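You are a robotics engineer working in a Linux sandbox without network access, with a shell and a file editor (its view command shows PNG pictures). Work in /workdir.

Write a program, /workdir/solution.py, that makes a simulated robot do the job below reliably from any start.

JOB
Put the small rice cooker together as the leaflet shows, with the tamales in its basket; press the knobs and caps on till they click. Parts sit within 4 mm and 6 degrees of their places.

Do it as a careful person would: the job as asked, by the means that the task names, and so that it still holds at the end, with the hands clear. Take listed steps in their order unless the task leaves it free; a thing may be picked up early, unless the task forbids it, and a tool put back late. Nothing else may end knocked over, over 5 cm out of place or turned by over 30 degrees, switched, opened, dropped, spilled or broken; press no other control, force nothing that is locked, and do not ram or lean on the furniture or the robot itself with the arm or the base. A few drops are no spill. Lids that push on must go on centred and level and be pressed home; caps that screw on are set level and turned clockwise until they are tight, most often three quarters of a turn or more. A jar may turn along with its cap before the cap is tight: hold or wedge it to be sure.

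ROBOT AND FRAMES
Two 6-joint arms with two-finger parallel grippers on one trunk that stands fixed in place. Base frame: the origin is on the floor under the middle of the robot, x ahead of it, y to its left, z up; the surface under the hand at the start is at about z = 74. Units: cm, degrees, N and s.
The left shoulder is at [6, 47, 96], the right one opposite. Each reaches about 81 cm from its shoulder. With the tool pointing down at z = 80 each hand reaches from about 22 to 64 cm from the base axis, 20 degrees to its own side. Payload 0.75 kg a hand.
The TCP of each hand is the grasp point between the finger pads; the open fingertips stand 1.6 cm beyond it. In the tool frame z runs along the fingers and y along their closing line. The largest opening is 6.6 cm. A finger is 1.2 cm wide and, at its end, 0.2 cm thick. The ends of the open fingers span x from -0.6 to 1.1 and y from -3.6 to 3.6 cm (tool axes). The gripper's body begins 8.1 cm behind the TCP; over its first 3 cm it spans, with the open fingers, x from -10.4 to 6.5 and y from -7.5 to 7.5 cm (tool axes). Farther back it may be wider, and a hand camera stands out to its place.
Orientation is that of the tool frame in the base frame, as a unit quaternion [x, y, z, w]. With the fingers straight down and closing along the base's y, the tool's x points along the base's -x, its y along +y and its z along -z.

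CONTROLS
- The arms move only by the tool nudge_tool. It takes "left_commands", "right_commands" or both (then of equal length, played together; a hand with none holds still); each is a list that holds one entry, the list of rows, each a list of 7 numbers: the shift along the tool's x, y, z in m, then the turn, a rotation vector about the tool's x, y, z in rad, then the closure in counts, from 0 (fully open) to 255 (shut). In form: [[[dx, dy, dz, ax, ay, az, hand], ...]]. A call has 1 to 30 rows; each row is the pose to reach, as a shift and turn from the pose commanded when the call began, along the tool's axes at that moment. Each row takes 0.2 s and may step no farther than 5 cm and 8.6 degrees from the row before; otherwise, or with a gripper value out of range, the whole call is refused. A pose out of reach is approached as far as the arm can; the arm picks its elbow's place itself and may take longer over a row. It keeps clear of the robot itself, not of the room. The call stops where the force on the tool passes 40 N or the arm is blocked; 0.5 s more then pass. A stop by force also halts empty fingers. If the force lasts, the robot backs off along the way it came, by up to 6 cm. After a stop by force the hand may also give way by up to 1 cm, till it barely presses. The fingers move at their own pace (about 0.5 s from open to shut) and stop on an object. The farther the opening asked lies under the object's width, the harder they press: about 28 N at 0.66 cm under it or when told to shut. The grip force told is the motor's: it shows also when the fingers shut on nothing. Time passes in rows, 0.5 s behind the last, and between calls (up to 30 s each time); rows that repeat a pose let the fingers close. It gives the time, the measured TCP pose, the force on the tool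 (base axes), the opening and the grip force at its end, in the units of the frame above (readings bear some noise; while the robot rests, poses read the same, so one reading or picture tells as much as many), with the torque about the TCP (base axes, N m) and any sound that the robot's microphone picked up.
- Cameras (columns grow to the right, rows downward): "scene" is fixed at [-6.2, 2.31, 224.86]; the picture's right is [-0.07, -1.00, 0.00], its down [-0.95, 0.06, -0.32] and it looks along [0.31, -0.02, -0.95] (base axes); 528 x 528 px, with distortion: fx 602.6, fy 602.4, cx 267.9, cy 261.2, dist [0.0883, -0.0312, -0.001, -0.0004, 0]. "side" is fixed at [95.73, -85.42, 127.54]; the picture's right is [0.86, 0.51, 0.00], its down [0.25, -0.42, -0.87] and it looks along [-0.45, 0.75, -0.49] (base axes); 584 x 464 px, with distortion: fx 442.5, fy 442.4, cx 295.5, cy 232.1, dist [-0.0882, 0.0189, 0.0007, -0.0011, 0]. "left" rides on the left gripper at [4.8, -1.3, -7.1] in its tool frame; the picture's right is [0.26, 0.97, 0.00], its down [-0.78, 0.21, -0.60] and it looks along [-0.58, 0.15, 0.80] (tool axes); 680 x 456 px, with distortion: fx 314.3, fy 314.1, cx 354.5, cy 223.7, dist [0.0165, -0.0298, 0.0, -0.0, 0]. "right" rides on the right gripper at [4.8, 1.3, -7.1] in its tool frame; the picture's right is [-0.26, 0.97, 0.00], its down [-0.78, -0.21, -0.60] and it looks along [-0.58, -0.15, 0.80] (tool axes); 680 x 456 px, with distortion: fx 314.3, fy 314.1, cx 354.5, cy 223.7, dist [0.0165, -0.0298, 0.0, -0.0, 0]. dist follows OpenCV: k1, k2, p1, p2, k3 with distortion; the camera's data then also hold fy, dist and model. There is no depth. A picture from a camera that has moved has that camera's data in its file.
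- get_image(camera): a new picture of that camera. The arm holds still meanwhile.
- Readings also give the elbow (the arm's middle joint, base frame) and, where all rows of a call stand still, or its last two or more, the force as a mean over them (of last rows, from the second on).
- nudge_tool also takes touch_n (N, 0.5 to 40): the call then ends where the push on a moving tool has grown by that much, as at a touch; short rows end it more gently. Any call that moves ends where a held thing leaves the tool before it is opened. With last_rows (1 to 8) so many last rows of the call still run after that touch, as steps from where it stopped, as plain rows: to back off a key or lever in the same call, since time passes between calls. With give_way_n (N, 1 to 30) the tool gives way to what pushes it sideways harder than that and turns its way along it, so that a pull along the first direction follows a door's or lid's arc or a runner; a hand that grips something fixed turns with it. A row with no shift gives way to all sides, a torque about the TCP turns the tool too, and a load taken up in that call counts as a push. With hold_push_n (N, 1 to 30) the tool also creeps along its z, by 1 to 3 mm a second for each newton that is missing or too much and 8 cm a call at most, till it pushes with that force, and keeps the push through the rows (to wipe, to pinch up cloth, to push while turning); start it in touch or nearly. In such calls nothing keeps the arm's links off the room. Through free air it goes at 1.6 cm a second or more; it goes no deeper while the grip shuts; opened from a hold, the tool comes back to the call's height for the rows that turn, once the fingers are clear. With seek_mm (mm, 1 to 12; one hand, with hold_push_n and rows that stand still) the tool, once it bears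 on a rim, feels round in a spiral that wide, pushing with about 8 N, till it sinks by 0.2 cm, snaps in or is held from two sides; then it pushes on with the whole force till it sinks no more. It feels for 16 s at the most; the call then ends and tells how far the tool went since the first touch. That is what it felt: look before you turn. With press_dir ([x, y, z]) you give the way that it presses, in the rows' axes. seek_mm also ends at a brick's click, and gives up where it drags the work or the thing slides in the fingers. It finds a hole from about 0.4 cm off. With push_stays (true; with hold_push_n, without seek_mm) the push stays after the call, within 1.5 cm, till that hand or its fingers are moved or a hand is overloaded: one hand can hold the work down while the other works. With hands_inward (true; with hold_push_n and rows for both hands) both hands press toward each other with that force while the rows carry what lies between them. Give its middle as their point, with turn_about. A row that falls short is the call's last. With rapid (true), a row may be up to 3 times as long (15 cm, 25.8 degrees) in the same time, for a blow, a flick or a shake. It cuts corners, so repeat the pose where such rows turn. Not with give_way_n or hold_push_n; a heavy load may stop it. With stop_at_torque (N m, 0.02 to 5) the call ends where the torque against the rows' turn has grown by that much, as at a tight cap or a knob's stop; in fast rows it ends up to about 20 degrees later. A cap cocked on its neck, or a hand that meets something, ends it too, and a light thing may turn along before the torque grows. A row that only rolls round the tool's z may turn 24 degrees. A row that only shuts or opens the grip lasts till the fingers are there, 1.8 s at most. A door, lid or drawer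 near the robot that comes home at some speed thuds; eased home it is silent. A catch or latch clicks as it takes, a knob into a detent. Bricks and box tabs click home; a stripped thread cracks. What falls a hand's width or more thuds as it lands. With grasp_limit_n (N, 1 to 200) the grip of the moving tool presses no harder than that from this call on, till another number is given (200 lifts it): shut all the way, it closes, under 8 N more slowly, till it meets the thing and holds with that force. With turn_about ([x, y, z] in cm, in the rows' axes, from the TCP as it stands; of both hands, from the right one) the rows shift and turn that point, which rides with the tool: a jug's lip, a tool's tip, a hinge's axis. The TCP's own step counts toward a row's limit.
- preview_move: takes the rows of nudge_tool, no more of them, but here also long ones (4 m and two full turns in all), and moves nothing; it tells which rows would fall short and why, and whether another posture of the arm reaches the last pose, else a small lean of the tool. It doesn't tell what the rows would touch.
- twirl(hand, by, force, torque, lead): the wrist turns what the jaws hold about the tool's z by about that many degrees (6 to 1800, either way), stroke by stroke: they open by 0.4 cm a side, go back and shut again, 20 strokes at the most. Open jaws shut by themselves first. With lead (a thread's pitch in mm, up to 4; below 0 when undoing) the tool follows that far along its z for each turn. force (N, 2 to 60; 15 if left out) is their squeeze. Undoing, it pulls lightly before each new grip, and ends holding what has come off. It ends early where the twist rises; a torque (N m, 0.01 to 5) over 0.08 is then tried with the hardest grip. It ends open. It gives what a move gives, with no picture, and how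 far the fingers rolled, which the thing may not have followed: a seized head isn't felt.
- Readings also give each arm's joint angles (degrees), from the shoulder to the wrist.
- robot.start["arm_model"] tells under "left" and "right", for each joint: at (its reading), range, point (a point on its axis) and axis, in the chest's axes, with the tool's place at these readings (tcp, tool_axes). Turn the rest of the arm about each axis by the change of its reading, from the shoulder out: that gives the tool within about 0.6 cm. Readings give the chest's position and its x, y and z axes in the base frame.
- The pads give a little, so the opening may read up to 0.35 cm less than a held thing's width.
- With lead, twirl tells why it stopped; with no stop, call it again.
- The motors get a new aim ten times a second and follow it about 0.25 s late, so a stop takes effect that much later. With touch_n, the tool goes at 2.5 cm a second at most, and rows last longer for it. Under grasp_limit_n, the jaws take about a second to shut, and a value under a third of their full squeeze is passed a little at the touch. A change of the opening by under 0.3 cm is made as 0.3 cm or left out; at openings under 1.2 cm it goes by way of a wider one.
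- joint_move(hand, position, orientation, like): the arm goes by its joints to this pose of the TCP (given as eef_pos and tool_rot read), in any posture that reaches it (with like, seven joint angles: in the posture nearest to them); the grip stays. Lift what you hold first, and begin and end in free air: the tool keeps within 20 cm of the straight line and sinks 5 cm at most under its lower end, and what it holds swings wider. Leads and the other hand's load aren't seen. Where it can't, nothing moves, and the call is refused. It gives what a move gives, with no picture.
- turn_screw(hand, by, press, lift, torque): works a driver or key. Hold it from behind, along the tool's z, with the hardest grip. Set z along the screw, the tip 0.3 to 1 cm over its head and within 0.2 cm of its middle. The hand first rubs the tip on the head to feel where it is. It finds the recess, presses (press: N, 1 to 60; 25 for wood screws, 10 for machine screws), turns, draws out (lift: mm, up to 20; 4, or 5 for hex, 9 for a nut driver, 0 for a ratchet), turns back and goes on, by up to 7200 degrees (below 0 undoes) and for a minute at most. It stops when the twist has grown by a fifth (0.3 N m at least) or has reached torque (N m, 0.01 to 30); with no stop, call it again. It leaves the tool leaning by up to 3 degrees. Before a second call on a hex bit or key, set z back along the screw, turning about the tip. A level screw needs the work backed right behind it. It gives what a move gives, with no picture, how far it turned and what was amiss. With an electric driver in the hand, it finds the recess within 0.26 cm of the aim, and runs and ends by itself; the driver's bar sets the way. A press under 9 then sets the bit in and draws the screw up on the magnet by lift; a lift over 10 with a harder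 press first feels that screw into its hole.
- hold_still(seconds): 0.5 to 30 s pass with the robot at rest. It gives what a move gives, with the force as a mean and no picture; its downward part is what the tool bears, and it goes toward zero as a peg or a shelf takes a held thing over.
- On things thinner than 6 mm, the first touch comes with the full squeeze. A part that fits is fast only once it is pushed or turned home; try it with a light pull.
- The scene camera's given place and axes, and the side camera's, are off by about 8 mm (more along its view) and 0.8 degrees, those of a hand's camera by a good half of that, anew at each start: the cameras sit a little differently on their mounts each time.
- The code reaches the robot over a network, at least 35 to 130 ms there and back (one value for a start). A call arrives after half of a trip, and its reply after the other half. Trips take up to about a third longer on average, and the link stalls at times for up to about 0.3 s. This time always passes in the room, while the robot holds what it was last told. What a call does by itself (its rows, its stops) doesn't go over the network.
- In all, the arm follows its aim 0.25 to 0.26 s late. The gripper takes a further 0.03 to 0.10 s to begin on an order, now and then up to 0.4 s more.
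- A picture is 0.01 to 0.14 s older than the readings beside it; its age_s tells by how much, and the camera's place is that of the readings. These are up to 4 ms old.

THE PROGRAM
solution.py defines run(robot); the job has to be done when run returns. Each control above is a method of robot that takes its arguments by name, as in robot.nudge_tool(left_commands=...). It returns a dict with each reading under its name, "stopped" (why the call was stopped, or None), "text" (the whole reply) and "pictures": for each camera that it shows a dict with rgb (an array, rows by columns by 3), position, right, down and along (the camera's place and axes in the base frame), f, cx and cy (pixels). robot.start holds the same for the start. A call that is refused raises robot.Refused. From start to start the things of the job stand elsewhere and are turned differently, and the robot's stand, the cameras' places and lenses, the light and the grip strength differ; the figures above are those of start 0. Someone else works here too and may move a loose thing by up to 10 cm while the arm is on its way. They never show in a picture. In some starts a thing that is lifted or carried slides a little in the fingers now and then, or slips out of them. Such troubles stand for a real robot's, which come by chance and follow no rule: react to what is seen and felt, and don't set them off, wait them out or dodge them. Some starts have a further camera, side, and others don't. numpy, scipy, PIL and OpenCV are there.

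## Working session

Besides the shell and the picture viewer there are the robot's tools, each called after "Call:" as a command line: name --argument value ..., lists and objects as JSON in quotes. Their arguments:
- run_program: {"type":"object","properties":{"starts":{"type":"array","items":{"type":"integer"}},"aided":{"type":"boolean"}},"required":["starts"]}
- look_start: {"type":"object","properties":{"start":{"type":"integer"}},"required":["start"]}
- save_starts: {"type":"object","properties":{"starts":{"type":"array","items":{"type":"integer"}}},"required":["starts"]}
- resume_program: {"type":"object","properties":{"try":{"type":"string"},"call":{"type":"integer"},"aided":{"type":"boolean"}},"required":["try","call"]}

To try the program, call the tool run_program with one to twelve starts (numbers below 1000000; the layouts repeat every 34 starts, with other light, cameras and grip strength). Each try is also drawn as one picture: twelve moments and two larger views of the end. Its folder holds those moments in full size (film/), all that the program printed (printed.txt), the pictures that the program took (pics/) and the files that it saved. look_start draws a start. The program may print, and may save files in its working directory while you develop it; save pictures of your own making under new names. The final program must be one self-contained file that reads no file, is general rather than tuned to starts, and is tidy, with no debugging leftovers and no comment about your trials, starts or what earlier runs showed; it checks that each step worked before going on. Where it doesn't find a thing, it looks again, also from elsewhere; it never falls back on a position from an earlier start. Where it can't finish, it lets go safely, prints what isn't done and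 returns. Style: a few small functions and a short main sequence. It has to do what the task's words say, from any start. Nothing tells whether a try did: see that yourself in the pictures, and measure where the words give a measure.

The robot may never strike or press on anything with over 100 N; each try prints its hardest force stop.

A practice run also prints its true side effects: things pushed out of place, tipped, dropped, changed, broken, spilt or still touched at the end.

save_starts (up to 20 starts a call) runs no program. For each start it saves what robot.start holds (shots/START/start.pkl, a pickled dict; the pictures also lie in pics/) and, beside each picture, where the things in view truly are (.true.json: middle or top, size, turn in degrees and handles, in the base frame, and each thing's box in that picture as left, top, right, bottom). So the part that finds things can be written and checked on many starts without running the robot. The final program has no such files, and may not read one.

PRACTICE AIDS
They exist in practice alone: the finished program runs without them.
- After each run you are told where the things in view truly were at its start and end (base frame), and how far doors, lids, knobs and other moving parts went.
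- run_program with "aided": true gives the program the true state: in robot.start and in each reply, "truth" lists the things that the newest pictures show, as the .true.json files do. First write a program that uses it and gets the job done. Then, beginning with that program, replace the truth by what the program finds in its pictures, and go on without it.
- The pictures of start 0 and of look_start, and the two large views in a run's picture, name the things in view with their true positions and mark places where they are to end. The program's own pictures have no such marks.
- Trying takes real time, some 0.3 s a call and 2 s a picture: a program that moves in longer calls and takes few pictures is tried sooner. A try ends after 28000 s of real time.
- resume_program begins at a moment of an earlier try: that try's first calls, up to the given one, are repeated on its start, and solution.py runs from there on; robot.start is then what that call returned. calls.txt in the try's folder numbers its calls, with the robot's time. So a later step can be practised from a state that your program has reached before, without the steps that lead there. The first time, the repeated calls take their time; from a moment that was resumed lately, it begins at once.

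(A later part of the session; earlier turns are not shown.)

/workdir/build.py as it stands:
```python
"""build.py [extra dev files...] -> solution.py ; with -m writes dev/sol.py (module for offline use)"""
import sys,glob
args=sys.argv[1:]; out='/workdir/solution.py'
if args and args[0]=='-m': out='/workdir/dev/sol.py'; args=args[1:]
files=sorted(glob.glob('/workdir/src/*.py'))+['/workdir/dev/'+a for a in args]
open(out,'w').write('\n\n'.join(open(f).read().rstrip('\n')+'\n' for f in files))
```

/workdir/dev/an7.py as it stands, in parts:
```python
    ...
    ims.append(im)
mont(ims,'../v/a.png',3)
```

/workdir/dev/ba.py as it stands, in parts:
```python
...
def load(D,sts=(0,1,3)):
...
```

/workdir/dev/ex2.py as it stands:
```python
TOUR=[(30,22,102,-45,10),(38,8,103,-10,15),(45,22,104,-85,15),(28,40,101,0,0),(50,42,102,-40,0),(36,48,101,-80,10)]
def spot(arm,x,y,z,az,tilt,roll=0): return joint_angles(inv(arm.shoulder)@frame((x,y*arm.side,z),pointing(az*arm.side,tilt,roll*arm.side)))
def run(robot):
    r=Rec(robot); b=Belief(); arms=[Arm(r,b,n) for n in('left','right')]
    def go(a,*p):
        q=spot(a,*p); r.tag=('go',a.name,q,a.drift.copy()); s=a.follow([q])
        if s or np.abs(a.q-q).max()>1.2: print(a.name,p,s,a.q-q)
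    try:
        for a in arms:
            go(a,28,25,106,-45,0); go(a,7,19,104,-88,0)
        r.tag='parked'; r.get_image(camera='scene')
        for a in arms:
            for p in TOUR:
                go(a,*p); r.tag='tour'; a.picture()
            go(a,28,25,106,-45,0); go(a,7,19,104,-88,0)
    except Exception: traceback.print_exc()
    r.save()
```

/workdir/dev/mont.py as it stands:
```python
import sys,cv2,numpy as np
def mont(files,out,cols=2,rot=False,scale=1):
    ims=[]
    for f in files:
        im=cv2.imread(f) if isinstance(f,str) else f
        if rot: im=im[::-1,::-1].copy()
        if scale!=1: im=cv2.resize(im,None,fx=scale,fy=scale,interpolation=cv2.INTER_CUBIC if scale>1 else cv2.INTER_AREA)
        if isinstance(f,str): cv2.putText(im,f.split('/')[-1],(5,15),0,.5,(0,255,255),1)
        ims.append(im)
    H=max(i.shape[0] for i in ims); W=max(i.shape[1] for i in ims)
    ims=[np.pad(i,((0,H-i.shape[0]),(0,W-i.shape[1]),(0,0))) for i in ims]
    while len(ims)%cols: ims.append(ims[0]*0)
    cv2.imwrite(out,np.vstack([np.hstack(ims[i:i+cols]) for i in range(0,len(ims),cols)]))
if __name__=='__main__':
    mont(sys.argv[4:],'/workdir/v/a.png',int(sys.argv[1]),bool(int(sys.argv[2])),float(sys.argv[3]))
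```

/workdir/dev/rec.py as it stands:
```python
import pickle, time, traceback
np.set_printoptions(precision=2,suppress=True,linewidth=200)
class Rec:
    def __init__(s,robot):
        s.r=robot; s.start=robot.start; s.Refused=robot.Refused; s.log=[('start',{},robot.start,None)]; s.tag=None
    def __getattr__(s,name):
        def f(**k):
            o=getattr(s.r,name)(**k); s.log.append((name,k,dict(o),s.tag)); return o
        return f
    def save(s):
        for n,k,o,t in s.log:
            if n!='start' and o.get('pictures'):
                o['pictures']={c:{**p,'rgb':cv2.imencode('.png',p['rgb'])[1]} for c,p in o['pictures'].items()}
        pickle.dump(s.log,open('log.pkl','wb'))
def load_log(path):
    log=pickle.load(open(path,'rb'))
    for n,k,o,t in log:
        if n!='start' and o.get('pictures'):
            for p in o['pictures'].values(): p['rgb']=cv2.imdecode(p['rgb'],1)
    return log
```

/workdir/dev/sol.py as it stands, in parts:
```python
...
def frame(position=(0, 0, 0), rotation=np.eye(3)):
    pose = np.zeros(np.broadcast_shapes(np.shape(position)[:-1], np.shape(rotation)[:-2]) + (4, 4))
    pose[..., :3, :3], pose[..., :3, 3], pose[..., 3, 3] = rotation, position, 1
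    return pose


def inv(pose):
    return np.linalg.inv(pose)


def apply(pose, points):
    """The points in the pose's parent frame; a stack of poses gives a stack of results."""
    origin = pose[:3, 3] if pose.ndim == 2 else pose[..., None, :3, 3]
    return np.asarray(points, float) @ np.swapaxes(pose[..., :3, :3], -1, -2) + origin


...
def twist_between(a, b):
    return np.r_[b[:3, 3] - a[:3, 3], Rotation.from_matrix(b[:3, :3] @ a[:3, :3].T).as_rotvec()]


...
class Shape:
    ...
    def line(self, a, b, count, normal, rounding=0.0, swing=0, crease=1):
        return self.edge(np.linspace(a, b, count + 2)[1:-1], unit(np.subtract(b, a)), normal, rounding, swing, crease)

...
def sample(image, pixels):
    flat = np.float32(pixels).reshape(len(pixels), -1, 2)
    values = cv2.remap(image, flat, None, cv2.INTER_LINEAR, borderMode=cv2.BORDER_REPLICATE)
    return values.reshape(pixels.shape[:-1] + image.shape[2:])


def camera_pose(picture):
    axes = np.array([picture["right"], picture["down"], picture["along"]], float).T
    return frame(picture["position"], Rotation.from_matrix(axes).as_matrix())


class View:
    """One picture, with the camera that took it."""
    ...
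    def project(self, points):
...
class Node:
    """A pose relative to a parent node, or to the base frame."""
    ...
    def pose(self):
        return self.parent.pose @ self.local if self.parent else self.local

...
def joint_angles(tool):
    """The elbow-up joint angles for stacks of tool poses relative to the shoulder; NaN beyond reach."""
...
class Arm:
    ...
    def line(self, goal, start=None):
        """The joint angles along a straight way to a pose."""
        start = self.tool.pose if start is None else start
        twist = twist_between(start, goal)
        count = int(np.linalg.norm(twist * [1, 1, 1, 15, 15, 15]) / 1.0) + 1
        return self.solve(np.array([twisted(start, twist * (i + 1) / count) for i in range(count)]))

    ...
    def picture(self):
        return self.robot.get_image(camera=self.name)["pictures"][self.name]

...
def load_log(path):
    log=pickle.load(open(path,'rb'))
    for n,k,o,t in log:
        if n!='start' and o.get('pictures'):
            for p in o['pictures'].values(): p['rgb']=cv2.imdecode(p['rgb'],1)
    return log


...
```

View /workdir/v/a.png

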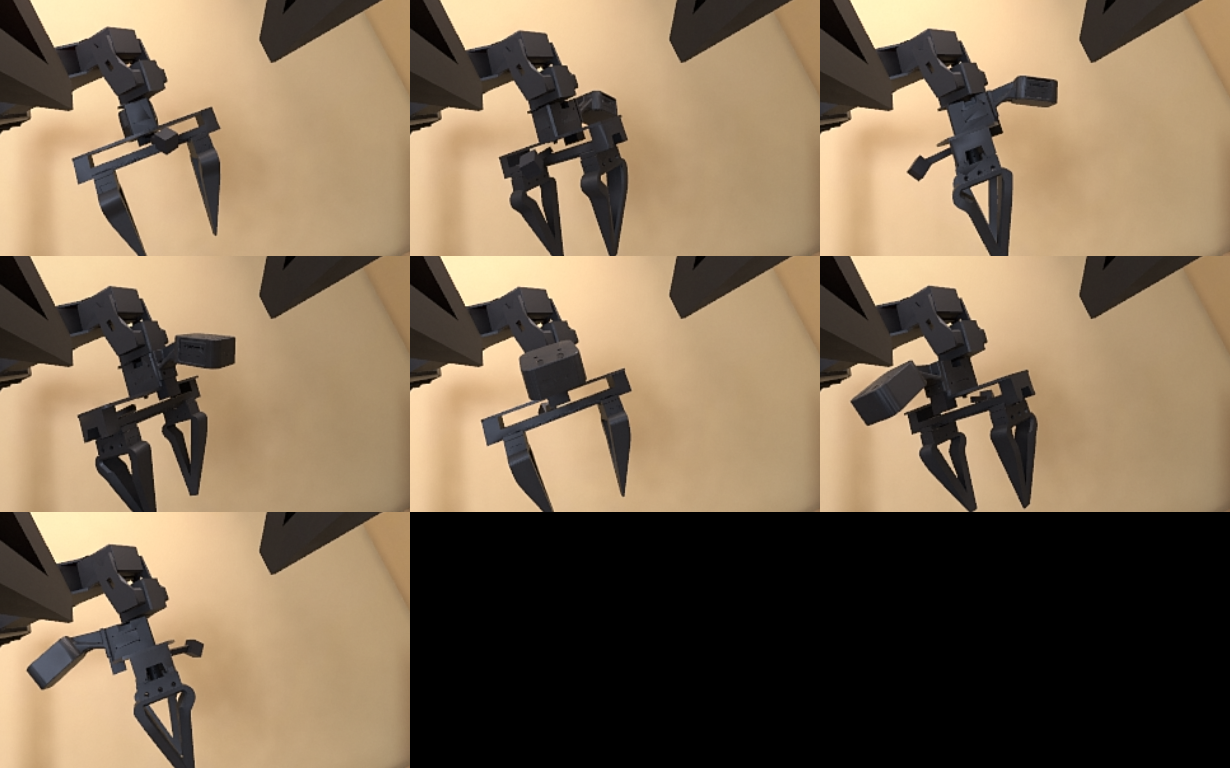

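```bash
cd /workdir/dev; cat > t1.py <<'E'
from sol import *
log=load_log('../runs/007_start34/log.pkl')
def rd(o,h): return frame(o[h+'_eef_pos'],Rotation.from_quat(o[h+'_tool_rot']).as_matrix())
C={h:rd(log[0][2],h) for h in('left','right')}; last={}
n=0
for name,k,o,t in log:
    if name=='nudge_tool':
        h=t[1]; s=1 if h=='left' else -1; S=inv(frame((6,47*s,96)))
        row=np.array(k[h+'_commands'][0][-1]); C[h]=C[h]@frame(row[:3]*100,Rotation.from_rotvec(row[3:6]).as_matrix())
        M=rd(o,h); q=joint_angles(S@M); c=joint_angles(S@C[h]); n+=1
        if h in last and 14<n<45: print(h[0],'dq',q-last[h][0],'dc',c-last[h][1],'m-c',q-c,o[h+'_torque'])
        last[h]=q,c
E
python t1.py
```

```text
l dq [ 0.03  0.1  -0.49 -0.91  0.09  0.21] dc [-0.09  0.2  -0.62 -0.71  0.6   0.13] m-c [ 0.22 -0.5   0.68 -0.4  -0.14  0.16] [0.05, -0.23, 0.15]
l dq [ 0.    0.14 -0.29  0.23  0.18 -0.1 ] dc [-0.23  0.1  -0.13  0.7   0.02 -0.48] m-c [ 0.45 -0.47  0.52 -0.87  0.03  0.54] [-0.03, 0.12, -0.09]
l dq [  9.54  -8.18   3.29  14.79 -21.27 -44.84] dc [  9.79 -10.1    3.87  14.72 -21.61 -44.76] m-c [ 0.2   1.45 -0.06 -0.8   0.36  0.46] [-0.04, 0.22, -0.08]
l dq [ 0.36 -0.15  0.11 -1.46 -0.06  1.29] dc [ 0.15 -0.17  0.06 -1.08  0.33  0.78] m-c [ 0.41  1.48 -0.01 -1.18 -0.03  0.96] [0.06, 0.0, -0.01]
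l dq [-0.17  0.01 -0.1   0.96  0.27 -1.42] dc [-0.49 -0.02 -0.46  1.35  0.34 -1.27] m-c [ 0.72  1.5   0.35 -1.57 -0.1   0.82] [-0.08, -0.15, 0.04]
l dq [-18.38  30.88 -54.26  -4.22  41.04  19.87] dc [-18.1   33.01 -54.58  -5.47  41.27  20.69] m-c [ 0.44 -0.62  0.68 -0.33 -0.33  0.  ] [-0.06, -0.18, 0.14]
l dq [ 0.08  1.5  -2.38  0.11  1.27 -1.02] dc [ 0.44  0.84 -1.12 -0.01  0.63 -0.77] m-c [ 0.08  0.04 -0.58 -0.2   0.31 -0.25] [-0.01, -0.16, 0.09]
l dq [ 0.09 -0.68  1.03 -0.08 -0.54  0.71] dc [ 0.07 -2.96  1.75 -0.13 -1.04  0.99] m-c [ 0.09  2.31 -1.31 -0.15  0.81 -0.52] [0.07, 0.22, -0.09]
l dq [ 27.33 -64.98  84.87  10.9  -10.28   6.17] dc [ 26.49 -63.06  83.47  11.89  -9.84   4.71] m-c [ 0.93  0.39  0.1  -1.14  0.36  0.93] [-0.01, 0.26, 0.01]
l dq [-0.39 -0.41  0.11 -0.51 -0.08 -0.96] dc [-0.71 -0.42  0.16 -0.81 -0.2  -0.96] m-c [ 1.25  0.4   0.05 -0.84  0.48  0.94] [0.08, 0.24, -0.09]
l dq [-0.38 -0.01  0.01  0.65 -0.21  0.48] dc [-0.04 -0.04  0.05  0.7  -0.09  0.8 ] m-c [ 0.91  0.43  0.   -0.89  0.36  0.62] [-0.04, 0.25, -0.06]
l dq [ -64.88   17.79  -15.49   36.21  -12.11 -108.76] dc [ -64.     18.99  -16.25   35.3   -11.86 -107.91] m-c [ 0.02 -0.76  0.75  0.03  0.11 -0.23] [0.19, 0.09, 0.07]
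l dq [0.05 0.05 0.05 0.63 0.28 0.13] dc [0.43 0.1  0.82 0.35 0.75 0.62] m-c [-0.36 -0.81 -0.02  0.31 -0.36 -0.72] [-0.23, 0.05, -0.06]
l dq [ 0.08  0.22  0.06 -0.62  0.14  0.33] dc [ 0.11  0.05  0.06 -0.8  -0.23  0.09] m-c [-0.38 -0.64 -0.02  0.49  0.01 -0.48] [-0.16, -0.15, -0.08]
l dq [ 71.79 -15.77   9.57 -33.69  -1.12  76.9 ] dc [ 71.02 -17.34   9.76 -32.23  -1.29  75.95] m-c [ 0.39  0.93 -0.21 -0.97  0.19  0.47] [0.03, 0.09, 0.02]
l dq [ 0.03 -0.81  0.92 -0.18  0.07 -0.05] dc [ 0.08 -0.45  0.56 -0.12  0.68  0.2 ] m-c [ 0.34  0.57  0.16 -1.03 -0.42  0.21] [0.06, -0.17, 0.01]
l dq [ 0.52  0.33 -0.43 -0.11  0.33  1.1 ] dc [ 0.06  1.37 -1.05  0.48  0.1   0.27] m-c [ 0.81 -0.47  0.78 -1.62 -0.19  1.05] [0.07, -0.17, 0.06]
l dq [-35.9   34.19 -24.63  20.37  -6.49 -45.95] dc [-35.35  34.03 -24.13  19.29  -6.87 -45.1 ] m-c [ 0.26 -0.31  0.27 -0.54  0.2   0.2 ] [0.07, 0.26, 0.05]
l dq [ 0.18 -0.24  0.25 -0.73  0.13  0.92] dc [ 0.4  -1.99  0.85 -0.66  0.66  0.81] m-c [ 0.05  1.44 -0.32 -0.6  -0.34  0.32] [-0.1, -0.17, -0.02]
l dq [ 0.05 -0.04  0.04  0.84  0.19 -0.6 ] dc [-0.22  1.76 -0.49  1.03 -0.02 -0.89] m-c [ 0.32 -0.35  0.2  -0.79 -0.14  0.61] [-0.13, -0.13, -0.06]
l dq [ -8.88 -17.61   7.88   4.27  20.84 -29.  ] dc [ -9.33 -18.61   8.07   4.27  21.18 -28.9 ] m-c [ 0.77  0.64  0.01 -0.79 -0.49  0.51] [-0.2, -0.15, -0.05]
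l dq [-0.55 -0.14  0.07  0.66  0.52 -0.22] dc [-0.29 -0.01 -0.32  0.29  0.16 -0.  ] m-c [ 0.51  0.51  0.4  -0.42 -0.12  0.29] [0.02, 0.13, 0.06]
l dq [ 0.4   0.07 -0.07 -0.93 -0.86  0.53] dc [ 0.54  1.55 -0.51 -0.86 -0.87  0.6 ] m-c [ 0.37 -0.97  0.84 -0.5  -0.11  0.22] [0.17, 0.16, 0.02]
l dq [  9.33  17.27 -15.95 -18.17  -5.5   71.46] dc [  9.56  17.   -15.66 -18.28  -5.68  71.38] m-c [ 0.13 -0.71  0.55 -0.39  0.07  0.3 ] [0.05, -0.03, 0.01]
l dq [ 0.26  0.07  0.36 -0.4   0.13 -0.06] dc [ 0.18  0.06  0.84 -0.42  0.63  0.06] m-c [ 0.22 -0.69  0.07 -0.37 -0.42  0.18] [-0.02, -0.08, 0.03]
l dq [-0.12  0.12 -0.8  -0.09  0.67  0.06] dc [-0.37 -0.13 -0.96 -0.02  0.01  0.13] m-c [ 0.47 -0.44  0.23 -0.44  0.25  0.12] [-0.05, -0.25, 0.01]
l dq [ 10.93  19.98 -24.03 -25.39   2.01  38.71] dc [ 11.26  19.98 -24.18 -25.54   2.3   38.95] m-c [ 0.14 -0.44  0.38 -0.29 -0.05 -0.12] [0.01, -0.21, 0.16]
l dq [ 0.01  0.34 -0.62  0.01  0.61 -0.34] dc [ 0.01  0.27 -0.41 -0.29  0.5  -0.38] m-c [ 0.13 -0.38  0.17  0.    0.06 -0.08] [-0.03, -0.18, 0.11]
l dq [ 0.05  0.03  0.27 -0.47 -0.13  0.48] dc [ 0.   -1.82  0.87 -0.3  -0.59  0.59] m-c [ 0.18  1.47 -0.43 -0.17  0.52 -0.18] [0.15, 0.18, -0.1]
l dq [-24.48 -37.92  41.25  33.26  13.77 -64.58] dc [-25.01 -37.13  41.2   33.66  14.4  -65.53] m-c [ 0.71  0.68 -0.37 -0.58 -0.11  0.77] [-0.21, -0.15, 0.0]
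```

```bash
cd /workdir/dev; cat > t1.py <<'E'
from sol import *
def rd(o,h): return frame(o[h+'_eef_pos'],Rotation.from_quat(o[h+'_tool_rot']).as_matrix())
log,mv=pickle.load(open('../runs/006_start1/log.pkl','rb'))
h='left'; S=inv(frame((6,47,96)))
prev=None
for i,(n,c,o) in enumerate(mv[19:52]):
    M=rd(o,h); t=twist_between(c[h],M); q=joint_angles(S@M)-joint_angles(S@c[h])
    print(i,t[:3]*10,np.degrees(t[3:]),q,o[h+'_contact_force'])
E
python t1.py
```

```text
0 [  0.9   2.1 -16.1] [ 1.2   1.18 -0.2 ] [ 0.32  1.31  0.33 -0.59  0.03  0.85] [4.4, -4.3, 2.0]
1 [  0.8   2.1 -16.2] [ 1.2   1.18 -0.2 ] [ 0.31  1.3   0.36 -0.58  0.    0.84] [3.8, -3.3, 0.6]
2 [ -0.87  -0.26 -20.67] [ 1.44  1.36 -0.  ] [-0.1   1.79  0.37  0.13 -0.17 -0.18] [5.0, -6.0, -0.5]
3 [ -1.06  -1.01 -24.32] [ 1.54  1.84 -0.09] [-0.07  2.25  0.21 -0.32 -0.07  0.12] [5.6, -6.7, -1.3]
4 [ -0.76  -1.06 -25.83] [ 1.31  1.96 -0.11] [ 0.03  2.35  0.41 -0.68 -0.46  0.34] [7.0, -7.0, -1.1]
5 [ -1.48  -0.99 -26.42] [1.89 2.39 0.27] [-0.16  2.62 -0.15 -0.13  0.58 -0.41] [4.8, -4.9, -2.6]
6 [  0.    -0.81 -24.79] [ 1.84  1.95 -0.16] [-0.02  2.55 -0.17 -0.21  0.28  0.27] [4.1, -3.7, -1.7]
7 [ -0.42  -2.51 -24.43] [ 1.46  1.93 -0.23] [-0.11  2.57 -0.14 -0.45 -0.06  0.27] [6.8, -7.5, -0.9]
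8 [ -0.4    3.99 -23.99] [ 2.27  2.04 -0.12] [ 0.28  1.99  0.45 -0.14  0.56  0.6 ] [1.4, -1.0, -1.4]
9 [ -1.58   3.71 -21.32] [1.87 1.89 0.09] [ 0.17  1.54  0.74 -0.11  0.38  0.17] [-0.6, 1.4, -2.0]
10 [ -2.26   3.84 -18.23] [1.69 1.31 0.24] [-0.02  1.01  1.14  0.57 -0.   -0.5 ] [-2.0, 3.4, -1.2]
11 [ -0.96   4.69 -11.92] [ 1.4   0.95 -0.07] [0.24 0.52 0.83 0.06 0.3  0.39] [-4.8, 5.3, -0.9]
12 [-1.27  4.84 -9.17] [ 1.29  0.91 -0.09] [ 0.24  0.26  0.73 -0.07  0.56  0.48] [-5.1, 6.3, -0.3]
13 [-1.3  5.2 -9. ] [ 1.14  0.85 -0.02] [ 0.27  0.12  0.97 -0.11  0.32  0.42] [-5.3, 7.3, -0.3]
14 [-0.25  3.06 -7.49] [ 0.85  0.62 -0.15] [ 0.23  0.31  0.51 -0.26  0.22  0.58] [-1.5, 0.6, 0.5]
15 [-1.12  4.62 -9.15] [ 1.26  0.66 -0.04] [0.17 0.18 0.89 0.23 0.31 0.22] [-4.9, 6.8, -0.8]
16 [-1.12  5.17 -9.96] [1.05 0.89 0.12] [ 0.27  0.12  1.13 -0.12  0.12  0.23] [-6.0, 6.7, -0.8]
17 [-1.15  3.51 -8.14] [1.14 0.68 0.1 ] [ 0.07  0.22  0.62  0.38  0.45 -0.18] [-4.0, 4.1, 0.1]
18 [-1.92  4.14 -9.66] [1.53 0.67 0.08] [-0.02  0.2   0.8   0.84  0.59 -0.46] [-5.2, 7.6, -0.4]
19 [-2.12  3.46 -9.94] [ 1.24  0.77 -0.04] [ 0.02  0.22  0.88  0.25  0.34 -0.03] [-4.0, 5.4, 0.0]
20 [ -2.82  -0.46 -11.36] [0.89 1.03 0.04] [-0.24  0.77  0.33  0.12  0.24 -0.45] [-3.8, 3.4, -1.1]
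21 [ -1.25  -0.19 -16.34] [ 1.06  1.27 -0.22] [ 0.01  1.31  0.32 -0.63  0.02  0.52] [3.7, -4.2, 0.7]
22 [ -1.72  -1.43 -18.86] [1.45 1.5  0.02] [-0.23  1.74 -0.09  0.09  0.42 -0.37] [3.1, -4.5, 0.4]
23 [ -1.82  -2.38 -23.45] [1.59 1.58 0.03] [-0.33  2.19  0.05  0.27  0.01 -0.56] [6.4, -7.7, -0.6]
24 [ -1.65  -2.64 -27.49] [1.72 1.99 0.05] [-0.28  2.63 -0.   -0.04 -0.01 -0.41] [5.3, -6.8, -2.5]
25 [ -1.1  -2.6 -26.5] [ 1.74  2.02 -0.02] [-0.22  2.67 -0.23 -0.17  0.22 -0.18] [6.2, -7.6, -0.5]
26 [ 27.7 -45.3 -53.9] [12.87 12.83  0.09] [  -2.77   12.09  -15.33  166.31  -19.21 -167.25] [5.8, -6.3, -0.5]
27 [ 27.9 -45.  -53.4] [12.85 12.77  0.06] [  -2.7    12.04  -15.33  162.23  -19.2  -163.1 ] [6.6, -5.0, -0.9]
28 [ 28.2 -44.7 -52.9] [12.65 12.48  0.19] [  -2.71   11.99  -15.14  168.28  -19.7  -169.15] [5.0, -5.6, -0.7]
29 [ 28.  -44.5 -52.9] [12.52 12.6   0.24] [  -2.7    11.94  -15.08  166.47  -19.72 -167.51] [3.1, -3.8, -2.7]
30 [ 27.8 -44.3 -52.7] [12.65 12.48  0.19] [  -2.71   11.88  -15.04  168.3   -19.69 -169.16] [5.4, -4.7, -0.7]
31 [ 22.2 -37.1  -6.9] [11.63 11.28  0.42] [ -1.29  18.75 -21.7   -0.25  19.16  -1.64] [-5.0, 6.0, -3.6]
32 [ 27.6 -44.7  25.9] [12.98 11.13  0.62] [  9.6   18.08 -23.11  -8.56  19.89   7.84] [0.6, -0.5, -2.1]
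```

```bash
cd /workdir/dev; cat > t1.py <<'E'
from sol import *
from mont import mont
from scipy.optimize import least_squares
log=load_log('../runs/007_start34/log.pkl')
def rd(o,h): return frame(o[h+'_eef_pos'],Rotation.from_quat(o[h+'_tool_rot']).as_matrix())
ims=[]
for name,k,o,t in log:
    if name=='nudge_tool': M=rd(o,'left')
    if name=='get_image':
        p=o['pictures']['right']; v=View(p,Node(camera_pose(p))); ims.append((v,M))
# resample onto the tool's xz plane / yz plane after aligning tips by hand-free shift
out=[]
for idx,ax in ((2,0),(6,0),(4,1),(0,1)):
    v,M=ims[idx]
    u=np.arange(-14,14,.05); z=np.arange(-24,5,.05); U,Z=np.meshgrid(u,z)
    P=np.zeros(U.shape+(3,)); P[...,ax]=U; P[...,2]=Z
    im=sample(v.rgb,v.project(P@M[:3,:3].T+M[:3,3]))[:,:,::-1]
    im=np.uint8(255*(im/255.)**.6).copy()
    for g in range(-14,15,2): cv2.line(im,(int((g+14)*20),0),(int((g+14)*20),600),(0,0,255) if g==0 else (120,160,120),1); cv2.putText(im,str(g),(int((g+14)*20),12),0,.35,(255,0,0))
    for g in range(-24,5,2): cv2.line(im,(0,int((g+24)*20)),(600,int((g+24)*20)),(0,0,255) if g==0 else (120,160,120),1); cv2.putText(im,str(g),(0,int((g+24)*20)),0,.35,(255,0,0))
    print(apply(inv(M),v.pose[:3,3])); out.append(im)
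mont(out,'../v/a.png',2)
E
python t1.py
```

```text
[  1.32 -34.4   -7.65]
[-1.15 34.58 -7.97]
[-34.36  -1.1   -8.01]
[34.27  1.37 -7.23]
```

View /workdir/v/a.png

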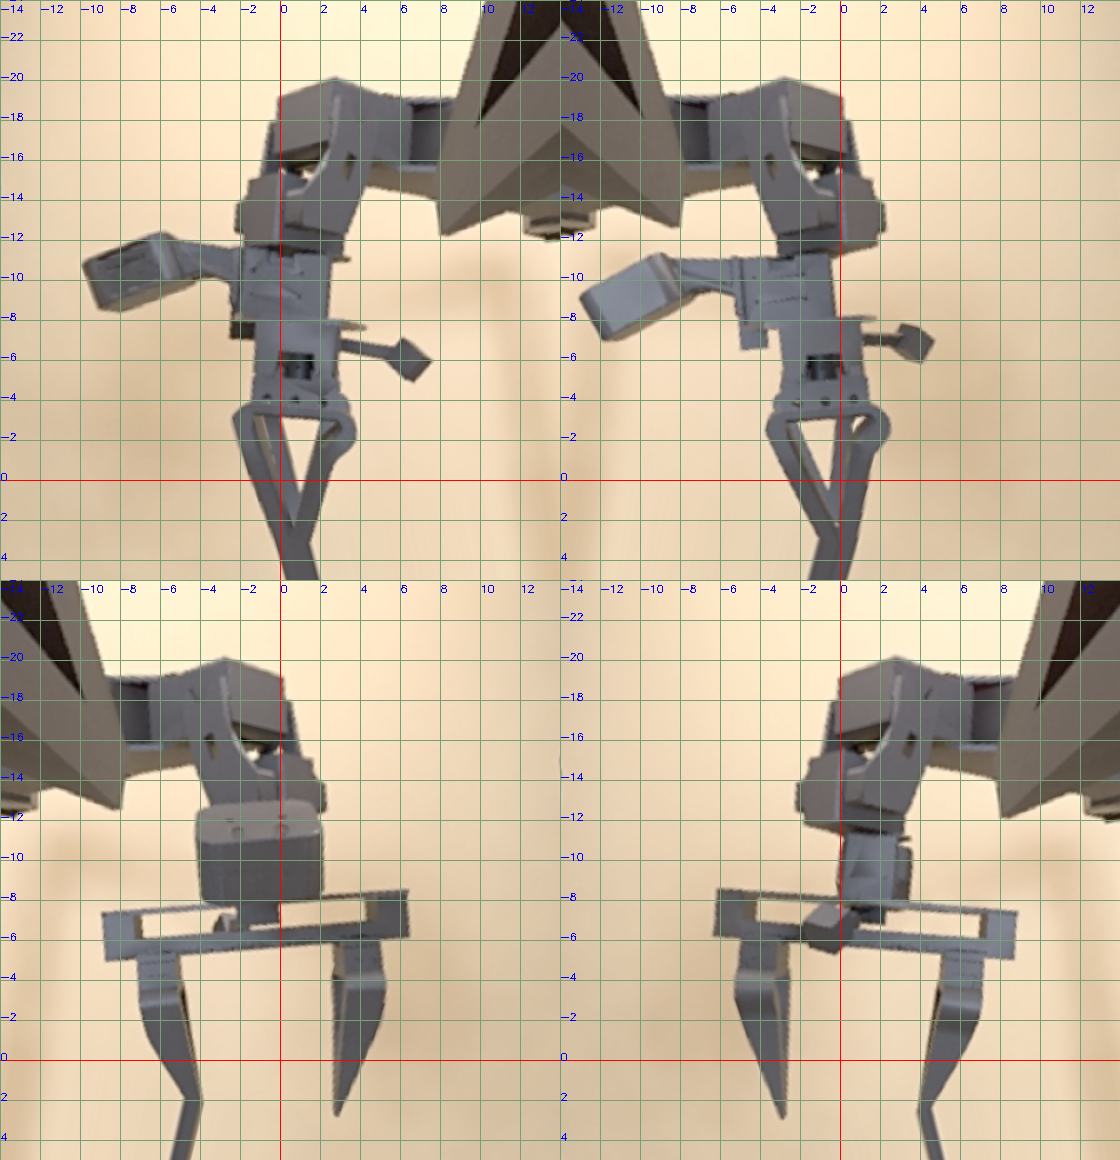

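```bash
cd /workdir
python build.py rec.py ex2.py
```

```text
(no output)
```

Call:
run_program --starts '[68,36,40,44,48,59,61,66]' --aided true

```text
start 68: the program ran to its end; ended at 55 s after 33 calls; force stops 0; side effects: none; picture: runs/008_start68/film.png
truly, at the start (base frame, cm): small cooker body middle [49.1, -0.1, 79.7], turned -90.0 degrees; small inner pot middle [55.4, 22.0, 79.1], turned -90.0 degrees; steamer basket middle [60.3, -22.9, 76.9], turned 95.0 degrees; tamale middle [30.8, 21.5, 75.5], turned -170.0 degrees; tamale middle [53.5, 47.6, 75.4], turned 60.0 degrees; tamale middle [42.1, 26.2, 75.5], turned -180.0 degrees; inner lid middle [36.1, -39.0, 77.0], turned 38.0 degrees; outer lid middle [35.6, 39.6, 76.3], turned 6.0 degrees; float valve middle [64.6, 36.8, 75.3], turned -113.0 degrees; drip cup middle [31.8, -23.1, 76.8], turned 86.0 degrees; paddle holder middle [41.4, -22.2, 77.4], turned -91.0 degrees; rice paddle middle [62.3, -42.9, 82.9], turned -174.0 degrees; lid knob middle [52.7, 37.7, 75.5], turned -125.0 degrees; vent cap middle [57.2, -55.7, 74.8], turned 122.0 degrees; timer knob middle [32.4, 4.4, 74.9], turned 115.0 degrees; button cap middle [60.4, 32.3, 75.2], turned -88.0 degrees
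truly, at the end (base frame, cm): small cooker body middle [49.1, -0.1, 79.7], turned -90.0 degrees; small inner pot middle [55.4, 22.0, 79.1], turned -90.0 degrees; steamer basket middle [60.3, -22.9, 76.9], turned 95.0 degrees; tamale middle [30.8, 21.5, 75.5], turned -170.0 degrees; tamale middle [53.5, 47.6, 75.4], turned 60.0 degrees; tamale middle [42.1, 26.2, 75.5], turned -180.0 degrees; inner lid middle [36.1, -39.0, 77.0], turned 38.0 degrees; outer lid middle [35.6, 39.6, 76.3], turned 6.0 degrees; float valve middle [64.6, 36.8, 75.3], turned -113.0 degrees; drip cup middle [31.8, -23.1, 76.8], turned 86.0 degrees; paddle holder middle [41.4, -22.2, 77.4], turned -91.0 degrees; rice paddle middle [62.3, -42.9, 82.9], turned -174.0 degrees; lid knob middle [52.7, 37.7, 75.5], turned -125.0 degrees; vent cap middle [57.2, -55.7, 74.8], turned 122.0 degrees; timer knob middle [32.4, 4.4, 74.9], turned 115.0 degrees; button cap middle [60.4, 32.3, 75.2], turned -88.0 degrees

start 36: the program ran to its end; ended at 56 s after 33 calls; force stops 0; side effects: none; picture: runs/008_start36/film.png
truly, at the start (base frame, cm): small cooker body middle [37.5, 2.2, 79.7], turned 2.0 degrees; small inner pot middle [50.4, 27.0, 79.1], turned -90.0 degrees; steamer basket middle [50.2, -21.2, 76.9], turned -90.0 degrees; tamale middle [28.1, 23.5, 75.5], turned -90.0 degrees; tamale middle [33.2, 23.5, 75.5], turned -90.0 degrees; tamale middle [38.3, 23.5, 75.5], turned -90.0 degrees; inner lid middle [31.7, -41.3, 77.0], turned 88.0 degrees; outer lid middle [35.0, 40.4, 76.4], turned -90.0 degrees; float valve middle [59.4, 56.9, 75.3], turned -89.0 degrees; drip cup middle [47.2, -34.1, 76.8], turned 176.0 degrees; paddle holder middle [55.1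, 3.0, 77.0], turned -108.0 degrees; rice paddle middle [45.2, -51.5, 82.5], turned 27.0 degrees; lid knob middle [57.2, 41.9, 75.5], turned 52.0 degrees; vent cap middle [27.6, -23.9, 75.2], turned 117.0 degrees; timer knob middle [36.9, -22.7, 75.3], turned -118.0 degrees; button cap middle [50.1, 38.8, 75.2], turned -49.0 degrees
truly, at the end (base frame, cm): small cooker body middle [37.5, 2.2, 79.7], turned 2.0 degrees; small inner pot middle [50.4, 27.0, 79.1], turned -90.0 degrees; steamer basket middle [50.2, -21.2, 76.9], turned -90.0 degrees; tamale middle [28.1, 23.5, 75.5], turned -90.0 degrees; tamale middle [33.2, 23.5, 75.5], turned -90.0 degrees; tamale middle [38.3, 23.5, 75.5], turned -90.0 degrees; inner lid middle [31.7, -41.3, 77.0], turned 88.0 degrees; outer lid middle [35.0, 40.4, 76.4], turned -90.0 degrees; float valve middle [59.4, 56.9, 75.3], turned -89.0 degrees; drip cup middle [47.2, -34.1, 76.8], turned 176.0 degrees; paddle holder middle [55.1, 3.0, 77.0], turned -108.0 degrees; rice paddle middle [45.2, -51.5, 82.5], turned 27.0 degrees; lid knob middle [57.2, 41.9, 75.5], turned 52.0 degrees; vent cap middle [27.6, -23.9, 75.2], turned 117.0 degrees; timer knob middle [36.9, -22.7, 75.3], turned -118.0 degrees; button cap middle [50.1, 38.8, 75.2], turned -49.0 degrees

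start 40: the program ran to its end; ended at 55 s after 33 calls; force stops 0; side effects: none; picture: runs/008_start40/film.png
truly, at the start (base frame, cm): small cooker body middle [51.2, 4.1, 79.7], turned 93.0 degrees; small inner pot middle [55.4, 27.0, 79.1], turned -90.0 degrees; steamer basket middle [62.2, -21.3, 76.9], turned -96.0 degrees; tamale middle [33.1, 23.5, 75.5], turned -90.0 degrees; tamale middle [32.6, 12.5, 75.1], turned 72.0 degrees; tamale middle [43.3, 23.5, 75.5], turned -90.0 degrees; inner lid middle [36.3, -35.8, 77.0], turned 57.0 degrees; outer lid middle [40.0, 40.4, 76.4], turned -90.0 degrees; float valve middle [62.3, 55.4, 75.3], turned 113.0 degrees; drip cup middle [29.3, -13.7, 76.6], turned -71.0 degrees; paddle holder middle [42.7, -18.9, 77.4], turned 158.0 degrees; rice paddle middle [69.8, -48.4, 82.5], turned -120.0 degrees; lid knob middle [63.7, 40.7, 75.5], turned 162.0 degrees; vent cap middle [56.0, -46.1, 74.8], turned 64.0 degrees; timer knob middle [48.6, -16.1, 75.3], turned 3.0 degrees; button cap middle [43.2, 53.1, 74.8], turned -35.0 degrees
truly, at the end (base frame, cm): small cooker body middle [51.2, 4.1, 79.7], turned 93.0 degrees; small inner pot middle [55.4, 27.0, 79.1], turned -90.0 degrees; steamer basket middle [62.2, -21.3, 76.9], turned -96.0 degrees; tamale middle [33.1, 23.5, 75.5], turned -90.0 degrees; tamale middle [32.6, 12.5, 75.1], turned 72.0 degrees; tamale middle [43.3, 23.5, 75.5], turned -90.0 degrees; inner lid middle [36.3, -35.8, 77.0], turned 57.0 degrees; outer lid middle [40.0, 40.4, 76.4], turned -90.0 degrees; float valve middle [62.3, 55.4, 75.3], turned 113.0 degrees; drip cup middle [29.3, -13.7, 76.6], turned -71.0 degrees; paddle holder middle [42.7,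 -18.9, 77.4], turned 158.0 degrees; rice paddle middle [69.8, -48.4, 82.5], turned -120.0 degrees; lid knob middle [63.7, 40.7, 75.5], turned 162.0 degrees; vent cap middle [56.0, -46.1, 74.8], turned 64.0 degrees; timer knob middle [48.6, -16.1, 75.3], turned 3.0 degrees; button cap middle [43.2, 53.1, 74.8], turned -35.0 degrees
left (7, 19, 104, -88, 0) None [-0.97  0.08 -0.09  0.24 -0.07 -1.51]
right (45, 22, 104, -85, 15) None [-0.04  0.42 -1.24 -0.08  0.94  0.15]
right (36, 48, 101, -80, 10) None [-0.15  1.13 -1.35 -0.26  0.45 -0.1 ]

start 44: the program ran to its end; ended at 53 s after 33 calls; force stops 0; side effects: none; picture: runs/008_start44/film.png
truly, at the start (base frame, cm): small cooker body middle [49.6, 3.2, 79.7], turned -172.0 degrees; small inner pot middle [55.4, 27.0, 79.1], turned -90.0 degrees; steamer basket middle [55.2, -21.2, 76.9], turned -90.0 degrees; tamale middle [33.1, 23.5, 75.5], turned -90.0 degrees; tamale middle [38.2, 23.5, 75.5], turned -90.0 degrees; tamale middle [43.3, 23.5, 75.5], turned -90.0 degrees; inner lid middle [35.5, -35.7, 77.0], turned 95.0 degrees; outer lid middle [40.0, 40.4, 76.4], turned -90.0 degrees; float valve middle [58.7, 56.9, 75.3], turned 135.0 degrees; drip cup middle [37.4, -14.9, 76.8], turned -14.0 degrees; paddle holder middle [30.9, -4.9, 77.0], turned -156.0 degrees; rice paddle middle [69.9, -19.0, 82.5], turned -154.0 degrees; lid knob middle [52.0, 54.7, 75.1], turned 46.0 degrees; vent cap middle [53.9, -46.1, 74.8], turned -141.0 degrees; timer knob middle [31.3, -14.2, 75.3], turned 56.0 degrees; button cap middle [61.4, 40.4, 75.2], turned 177.0 degrees
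truly, at the end (base frame, cm): small cooker body middle [49.6, 3.2, 79.7], turned -172.0 degrees; small inner pot middle [55.4, 27.0, 79.1], turned -90.0 degrees; steamer basket middle [55.2, -21.2, 76.9], turned -90.0 degrees; tamale middle [33.1, 23.5, 75.5], turned -90.0 degrees; tamale middle [38.2, 23.5, 75.5], turned -90.0 degrees; tamale middle [43.3, 23.5, 75.5], turned -90.0 degrees; inner lid middle [35.5, -35.7, 77.0], turned 95.0 degrees; outer lid middle [40.0, 40.4, 76.4], turned -90.0 degrees; float valve middle [58.7, 56.9, 75.3], turned 135.0 degrees; drip cup middle [37.4, -14.9, 76.8], turned -14.0 degrees; paddle holder middle [30.9, -4.9, 77.0], turned -156.0 degrees; rice paddle middle [69.9, -19.0, 82.5], turned -154.0 degrees; lid knob middle [52.0, 54.7, 75.1], turned 46.0 degrees; vent cap middle [53.9, -46.1, 74.8], turned -141.0 degrees; timer knob middle [31.3, -14.2, 75.3], turned 56.0 degrees; button cap middle [61.4, 40.4, 75.2], turned 177.0 degrees

start 48: the program ran to its end; ended at 54 s after 33 calls; force stops 0; side effects: none; picture: runs/008_start48/film.png
truly, at the start (base frame, cm): small cooker body middle [47.4, -1.9, 79.7], turned -90.0 degrees; small inner pot middle [56.2, 26.9, 79.1], turned -173.0 degrees; steamer basket middle [62.3, -25.7, 76.9], turned -85.0 degrees; tamale middle [31.4, 14.6, 75.5], turned -42.0 degrees; tamale middle [38.2, 18.5, 75.5], turned -90.0 degrees; tamale middle [43.3, 18.5, 75.5], turned -90.0 degrees; inner lid middle [38.3, -44.1, 77.0], turned 101.0 degrees; outer lid middle [36.8, 41.5, 76.3], turned 93.0 degrees; float valve middle [67.2, 37.2, 75.3], turned -96.0 degrees; drip cup middle [39.3, -25.0, 76.8], turned -85.0 degrees; paddle holder middle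 [52.8, -41.3, 77.4], turned -166.0 degrees; rice paddle middle [49.2, -57.0, 74.9], turned -15.0 degrees; lid knob middle [59.8, 53.1, 75.1], turned -143.0 degrees; vent cap middle [67.8, -43.8, 74.8], turned 50.0 degrees; timer knob middle [31.0, -1.7, 74.9], turned 128.0 degrees; button cap middle [54.9, 44.1, 75.2], turned -165.0 degrees
truly, at the end (base frame, cm): small cooker body middle [47.4, -1.9, 79.7], turned -90.0 degrees; small inner pot middle [56.2, 26.9, 79.1], turned -173.0 degrees; steamer basket middle [62.3, -25.7, 76.9], turned -85.0 degrees; tamale middle [31.4, 14.6, 75.5], turned -42.0 degrees; tamale middle [38.2, 18.5, 75.5], turned -90.0 degrees; tamale middle [43.3, 18.5, 75.5], turned -90.0 degrees; inner lid middle [38.3, -44.1, 77.0], turned 101.0 degrees; outer lid middle [36.8, 41.5, 76.3], turned 93.0 degrees; float valve middle [67.2, 37.2, 75.3], turned -96.0 degrees; drip cup middle [39.3, -25.0, 76.8], turned -85.0 degrees; paddle holder middle [52.8, -41.3, 77.4], turned -166.0 degrees; rice paddle middle [49.2, -57.0, 74.9], turned -15.0 degrees; lid knob middle [59.8, 53.1, 75.1], turned -143.0 degrees; vent cap middle [67.8, -43.8, 74.8], turned 50.0 degrees; timer knob middle [31.0, -1.7, 74.9], turned 128.0 degrees; button cap middle [54.9, 44.1, 75.2], turned -165.0 degrees

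start 59: the program ran to its end; ended at 53 s after 33 calls; force stops 0; side effects: none; picture: runs/008_start59/film.png
truly, at the start (base frame, cm): small cooker body middle [47.8, -3.1, 79.7], turned -90.0 degrees; small inner pot middle [54.7, 23.4, 79.1], turned -91.0 degrees; steamer basket middle [55.4, -28.3, 76.9], turned -87.0 degrees; tamale middle [54.1, 35.4, 75.5], turned -12.0 degrees; tamale middle [37.5, 20.1, 75.5], turned -91.0 degrees; tamale middle [42.6, 20.0, 75.5], turned -91.0 degrees; inner lid middle [36.8, -45.8, 77.0], turned 8.0 degrees; outer lid middle [39.4, 37.0, 76.4], turned -91.0 degrees; float valve middle [55.4, 39.0, 75.2], turned -111.0 degrees; drip cup middle [32.8, -25.8, 76.8], turned -63.0 degrees; paddle holder middle [40.1, -28.9, 77.4], turned -73.0 degrees; rice paddle middle [69.1, -13.3, 82.5], turned 17.0 degrees; lid knob middle [59.4, 41.9, 75.5], turned -91.0 degrees; vent cap middle [63.8, -51.1, 75.1], turned -44.0 degrees; timer knob middle [30.8, -10.4, 74.9], turned 125.0 degrees; button cap middle [68.0, 48.3, 74.8], turned 174.0 degrees
truly, at the end (base frame, cm): small cooker body middle [47.8, -3.1, 79.7], turned -90.0 degrees; small inner pot middle [54.7, 23.4, 79.1], turned -91.0 degrees; steamer basket middle [55.4, -28.3, 76.9], turned -87.0 degrees; tamale middle [54.1, 35.4, 75.5], turned -12.0 degrees; tamale middle [37.5, 20.1, 75.5], turned -91.0 degrees; tamale middle [42.6, 20.0, 75.5], turned -91.0 degrees; inner lid middle [36.8, -45.8, 77.0], turned 8.0 degrees; outer lid middle [39.4, 37.0, 76.4], turned -91.0 degrees; float valve middle [55.4, 39.0, 75.2], turned -111.0 degrees; drip cup middle [32.8, -25.8, 76.8], turned -63.0 degrees; paddle holder middle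 [40.1, -28.9, 77.4], turned -73.0 degrees; rice paddle middle [69.1, -13.3, 82.5], turned 17.0 degrees; lid knob middle [59.4, 41.9, 75.5], turned -91.0 degrees; vent cap middle [63.8, -51.1, 75.1], turned -44.0 degrees; timer knob middle [30.8, -10.4, 74.9], turned 125.0 degrees; button cap middle [68.0, 48.3, 74.8], turned 174.0 degrees
right (38, 8, 103, -10, 15) None [-0.27 -0.84  1.25  0.38 -0.85 -0.13]

start 61: the program ran to its end; ended at 54 s after 33 calls; force stops 0; side effects: none; picture: runs/008_start61/film.png
truly, at the start (base frame, cm): small cooker body middle [52.4, 3.1, 79.7], turned -90.0 degrees; small inner pot middle [60.4, 27.0, 79.1], turned -90.0 degrees; steamer basket middle [59.5, -19.2, 76.9], turned -175.0 degrees; tamale middle [36.6, 25.1, 75.5], turned 136.0 degrees; tamale middle [43.2, 23.5, 75.5], turned -90.0 degrees; tamale middle [34.9, 9.3, 75.1], turned 115.0 degrees; inner lid middle [47.4, -46.1, 76.9], turned 32.0 degrees; outer lid middle [45.0, 40.4, 76.4], turned -90.0 degrees; float valve middle [67.2, 44.6, 75.7], turned 94.0 degrees; drip cup middle [41.6, -23.4, 76.8], turned 6.0 degrees; paddle holder middle [45.5, -14.7, 77.4], turned 95.0 degrees; rice paddle middle [58.2, -51.8, 74.9], turned -19.0 degrees; lid knob middle [63.6, 55.7, 75.1], turned 117.0 degrees; vent cap middle [74.3, -43.3, 74.8], turned -169.0 degrees; timer knob middle [35.2, -15.4, 75.2], turned 146.0 degrees; button cap middle [65.1, 37.4, 75.2], turned 89.0 degrees
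truly, at the end (base frame, cm): small cooker body middle [52.4, 3.1, 79.7], turned -90.0 degrees; small inner pot middle [60.4, 27.0, 79.1], turned -90.0 degrees; steamer basket middle [59.5, -19.2, 76.9], turned -175.0 degrees; tamale middle [36.6, 25.1, 75.5], turned 136.0 degrees; tamale middle [43.2, 23.5, 75.5], turned -90.0 degrees; tamale middle [34.9, 9.3, 75.1], turned 115.0 degrees; inner lid middle [47.4, -46.1, 76.9], turned 32.0 degrees; outer lid middle [45.0, 40.4, 76.4], turned -90.0 degrees; float valve middle [67.2, 44.6, 75.7], turned 94.0 degrees; drip cup middle [41.6, -23.4, 76.8], turned 6.0 degrees; paddle holder middle [45.5, -14.7, 77.4], turned 95.0 degrees; rice paddle middle [58.2, -51.8, 74.9], turned -19.0 degrees; lid knob middle [63.6, 55.7, 75.1], turned 117.0 degrees; vent cap middle [74.3, -43.3, 74.8], turned -169.0 degrees; timer knob middle [35.2, -15.4, 75.2], turned 146.0 degrees; button cap middle [65.1, 37.4, 75.2], turned 89.0 degrees
left (50, 42, 102, -40, 0) None [ 0.12 -1.28  1.46  0.03 -0.54  0.11]
right (36, 48, 101, -80, 10) None [ 0.69  0.16 -0.44 -0.24  0.16  1.28]

start 66: the program ran to its end; ended at 57 s after 33 calls; force stops 0; side effects: none; picture: runs/008_start66/film.png
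truly, at the start (base frame, cm): small cooker body middle [48.5, -1.3, 79.7], turned -90.0 degrees; small inner pot middle [55.1, 21.0, 79.1], turned -91.0 degrees; steamer basket middle [53.8, -25.7, 76.9], turned -87.0 degrees; tamale middle [31.5, 19.8, 75.5], turned -71.0 degrees; tamale middle [60.4, 33.3, 75.5], turned 144.0 degrees; tamale middle [30.4, -10.2, 75.1], turned 107.0 degrees; inner lid middle [47.1, -47.2, 77.0], turned -7.0 degrees; outer lid middle [39.9, 34.6, 76.4], turned -91.0 degrees; float valve middle [47.3, 47.0, 75.3], turned 76.0 degrees; drip cup middle [29.3, -37.4, 76.7], turned 110.0 degrees; paddle holder middle [40.2, -33.5, 77.4], turned 54.0 degrees; rice paddle middle [72.7, -44.2, 74.9], turned -82.0 degrees; lid knob middle [62.0, 41.4, 75.5], turned -155.0 degrees; vent cap middle [70.7, -53.6, 74.8], turned 156.0 degrees; timer knob middle [39.7, -27.8, 75.3], turned 9.0 degrees; button cap middle [52.6, 53.3, 74.8], turned -124.0 degrees
truly, at the end (base frame, cm): small cooker body middle [48.5, -1.3, 79.7], turned -90.0 degrees; small inner pot middle [55.1, 21.0, 79.1], turned -91.0 degrees; steamer basket middle [53.8, -25.7, 76.9], turned -87.0 degrees; tamale middle [31.5, 19.8, 75.5], turned -71.0 degrees; tamale middle [60.4, 33.3, 75.5], turned 144.0 degrees; tamale middle [30.4, -10.2, 75.1], turned 107.0 degrees; inner lid middle [47.1, -47.2, 77.0], turned -7.0 degrees; outer lid middle [39.9, 34.6, 76.4], turned -91.0 degrees; float valve middle [47.3, 47.0, 75.3], turned 76.0 degrees; drip cup middle [29.3, -37.4, 76.7], turned 110.0 degrees; paddle holder middle [40.2, -33.5, 77.4], turned 54.0 degrees; rice paddle middle [72.7, -44.2, 74.9], turned -82.0 degrees; lid knob middle [62.0, 41.4, 75.5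], turned -155.0 degrees; vent cap middle [70.7, -53.6, 74.8], turned 156.0 degrees; timer knob middle [39.7, -27.8, 75.3], turned 9.0 degrees; button cap middle [52.6, 53.3, 74.8], turned -124.0 degrees
```

```bash
ls /workdir/runs
```

```text
003_start14
004_start0
005_start0
006_start0
006_start1
006_start3
007_start34
008_start36
008_start40
008_start44
008_start48
008_start59
008_start61
008_start66
008_start68
```

```bash
cd /workdir/dev; cat > t1.py <<'E'
from sol import *
from mont import mont
log=load_log('../runs/008_start66/log.pkl')
ims=[list(o['pictures'].values())[0]['rgb'][:,:,::-1].copy() for name,k,o,t in log if name=='get_image']
mont(ims[1:],'../v/a.png',3,rot=True,scale=.62)
ims=[]
for s in (68,36,40,44,48,59,61,66):
    log=load_log(f'../runs/008_start{s}/log.pkl'); ims.append([o['pictures']['scene']['rgb'][:,:,::-1].copy() for name,k,o,t in log if t=='parked'][0][:420])
mont(ims,'../v/b.png',4,scale=.7)
E
python t1.py
```

```text
(no output)
```

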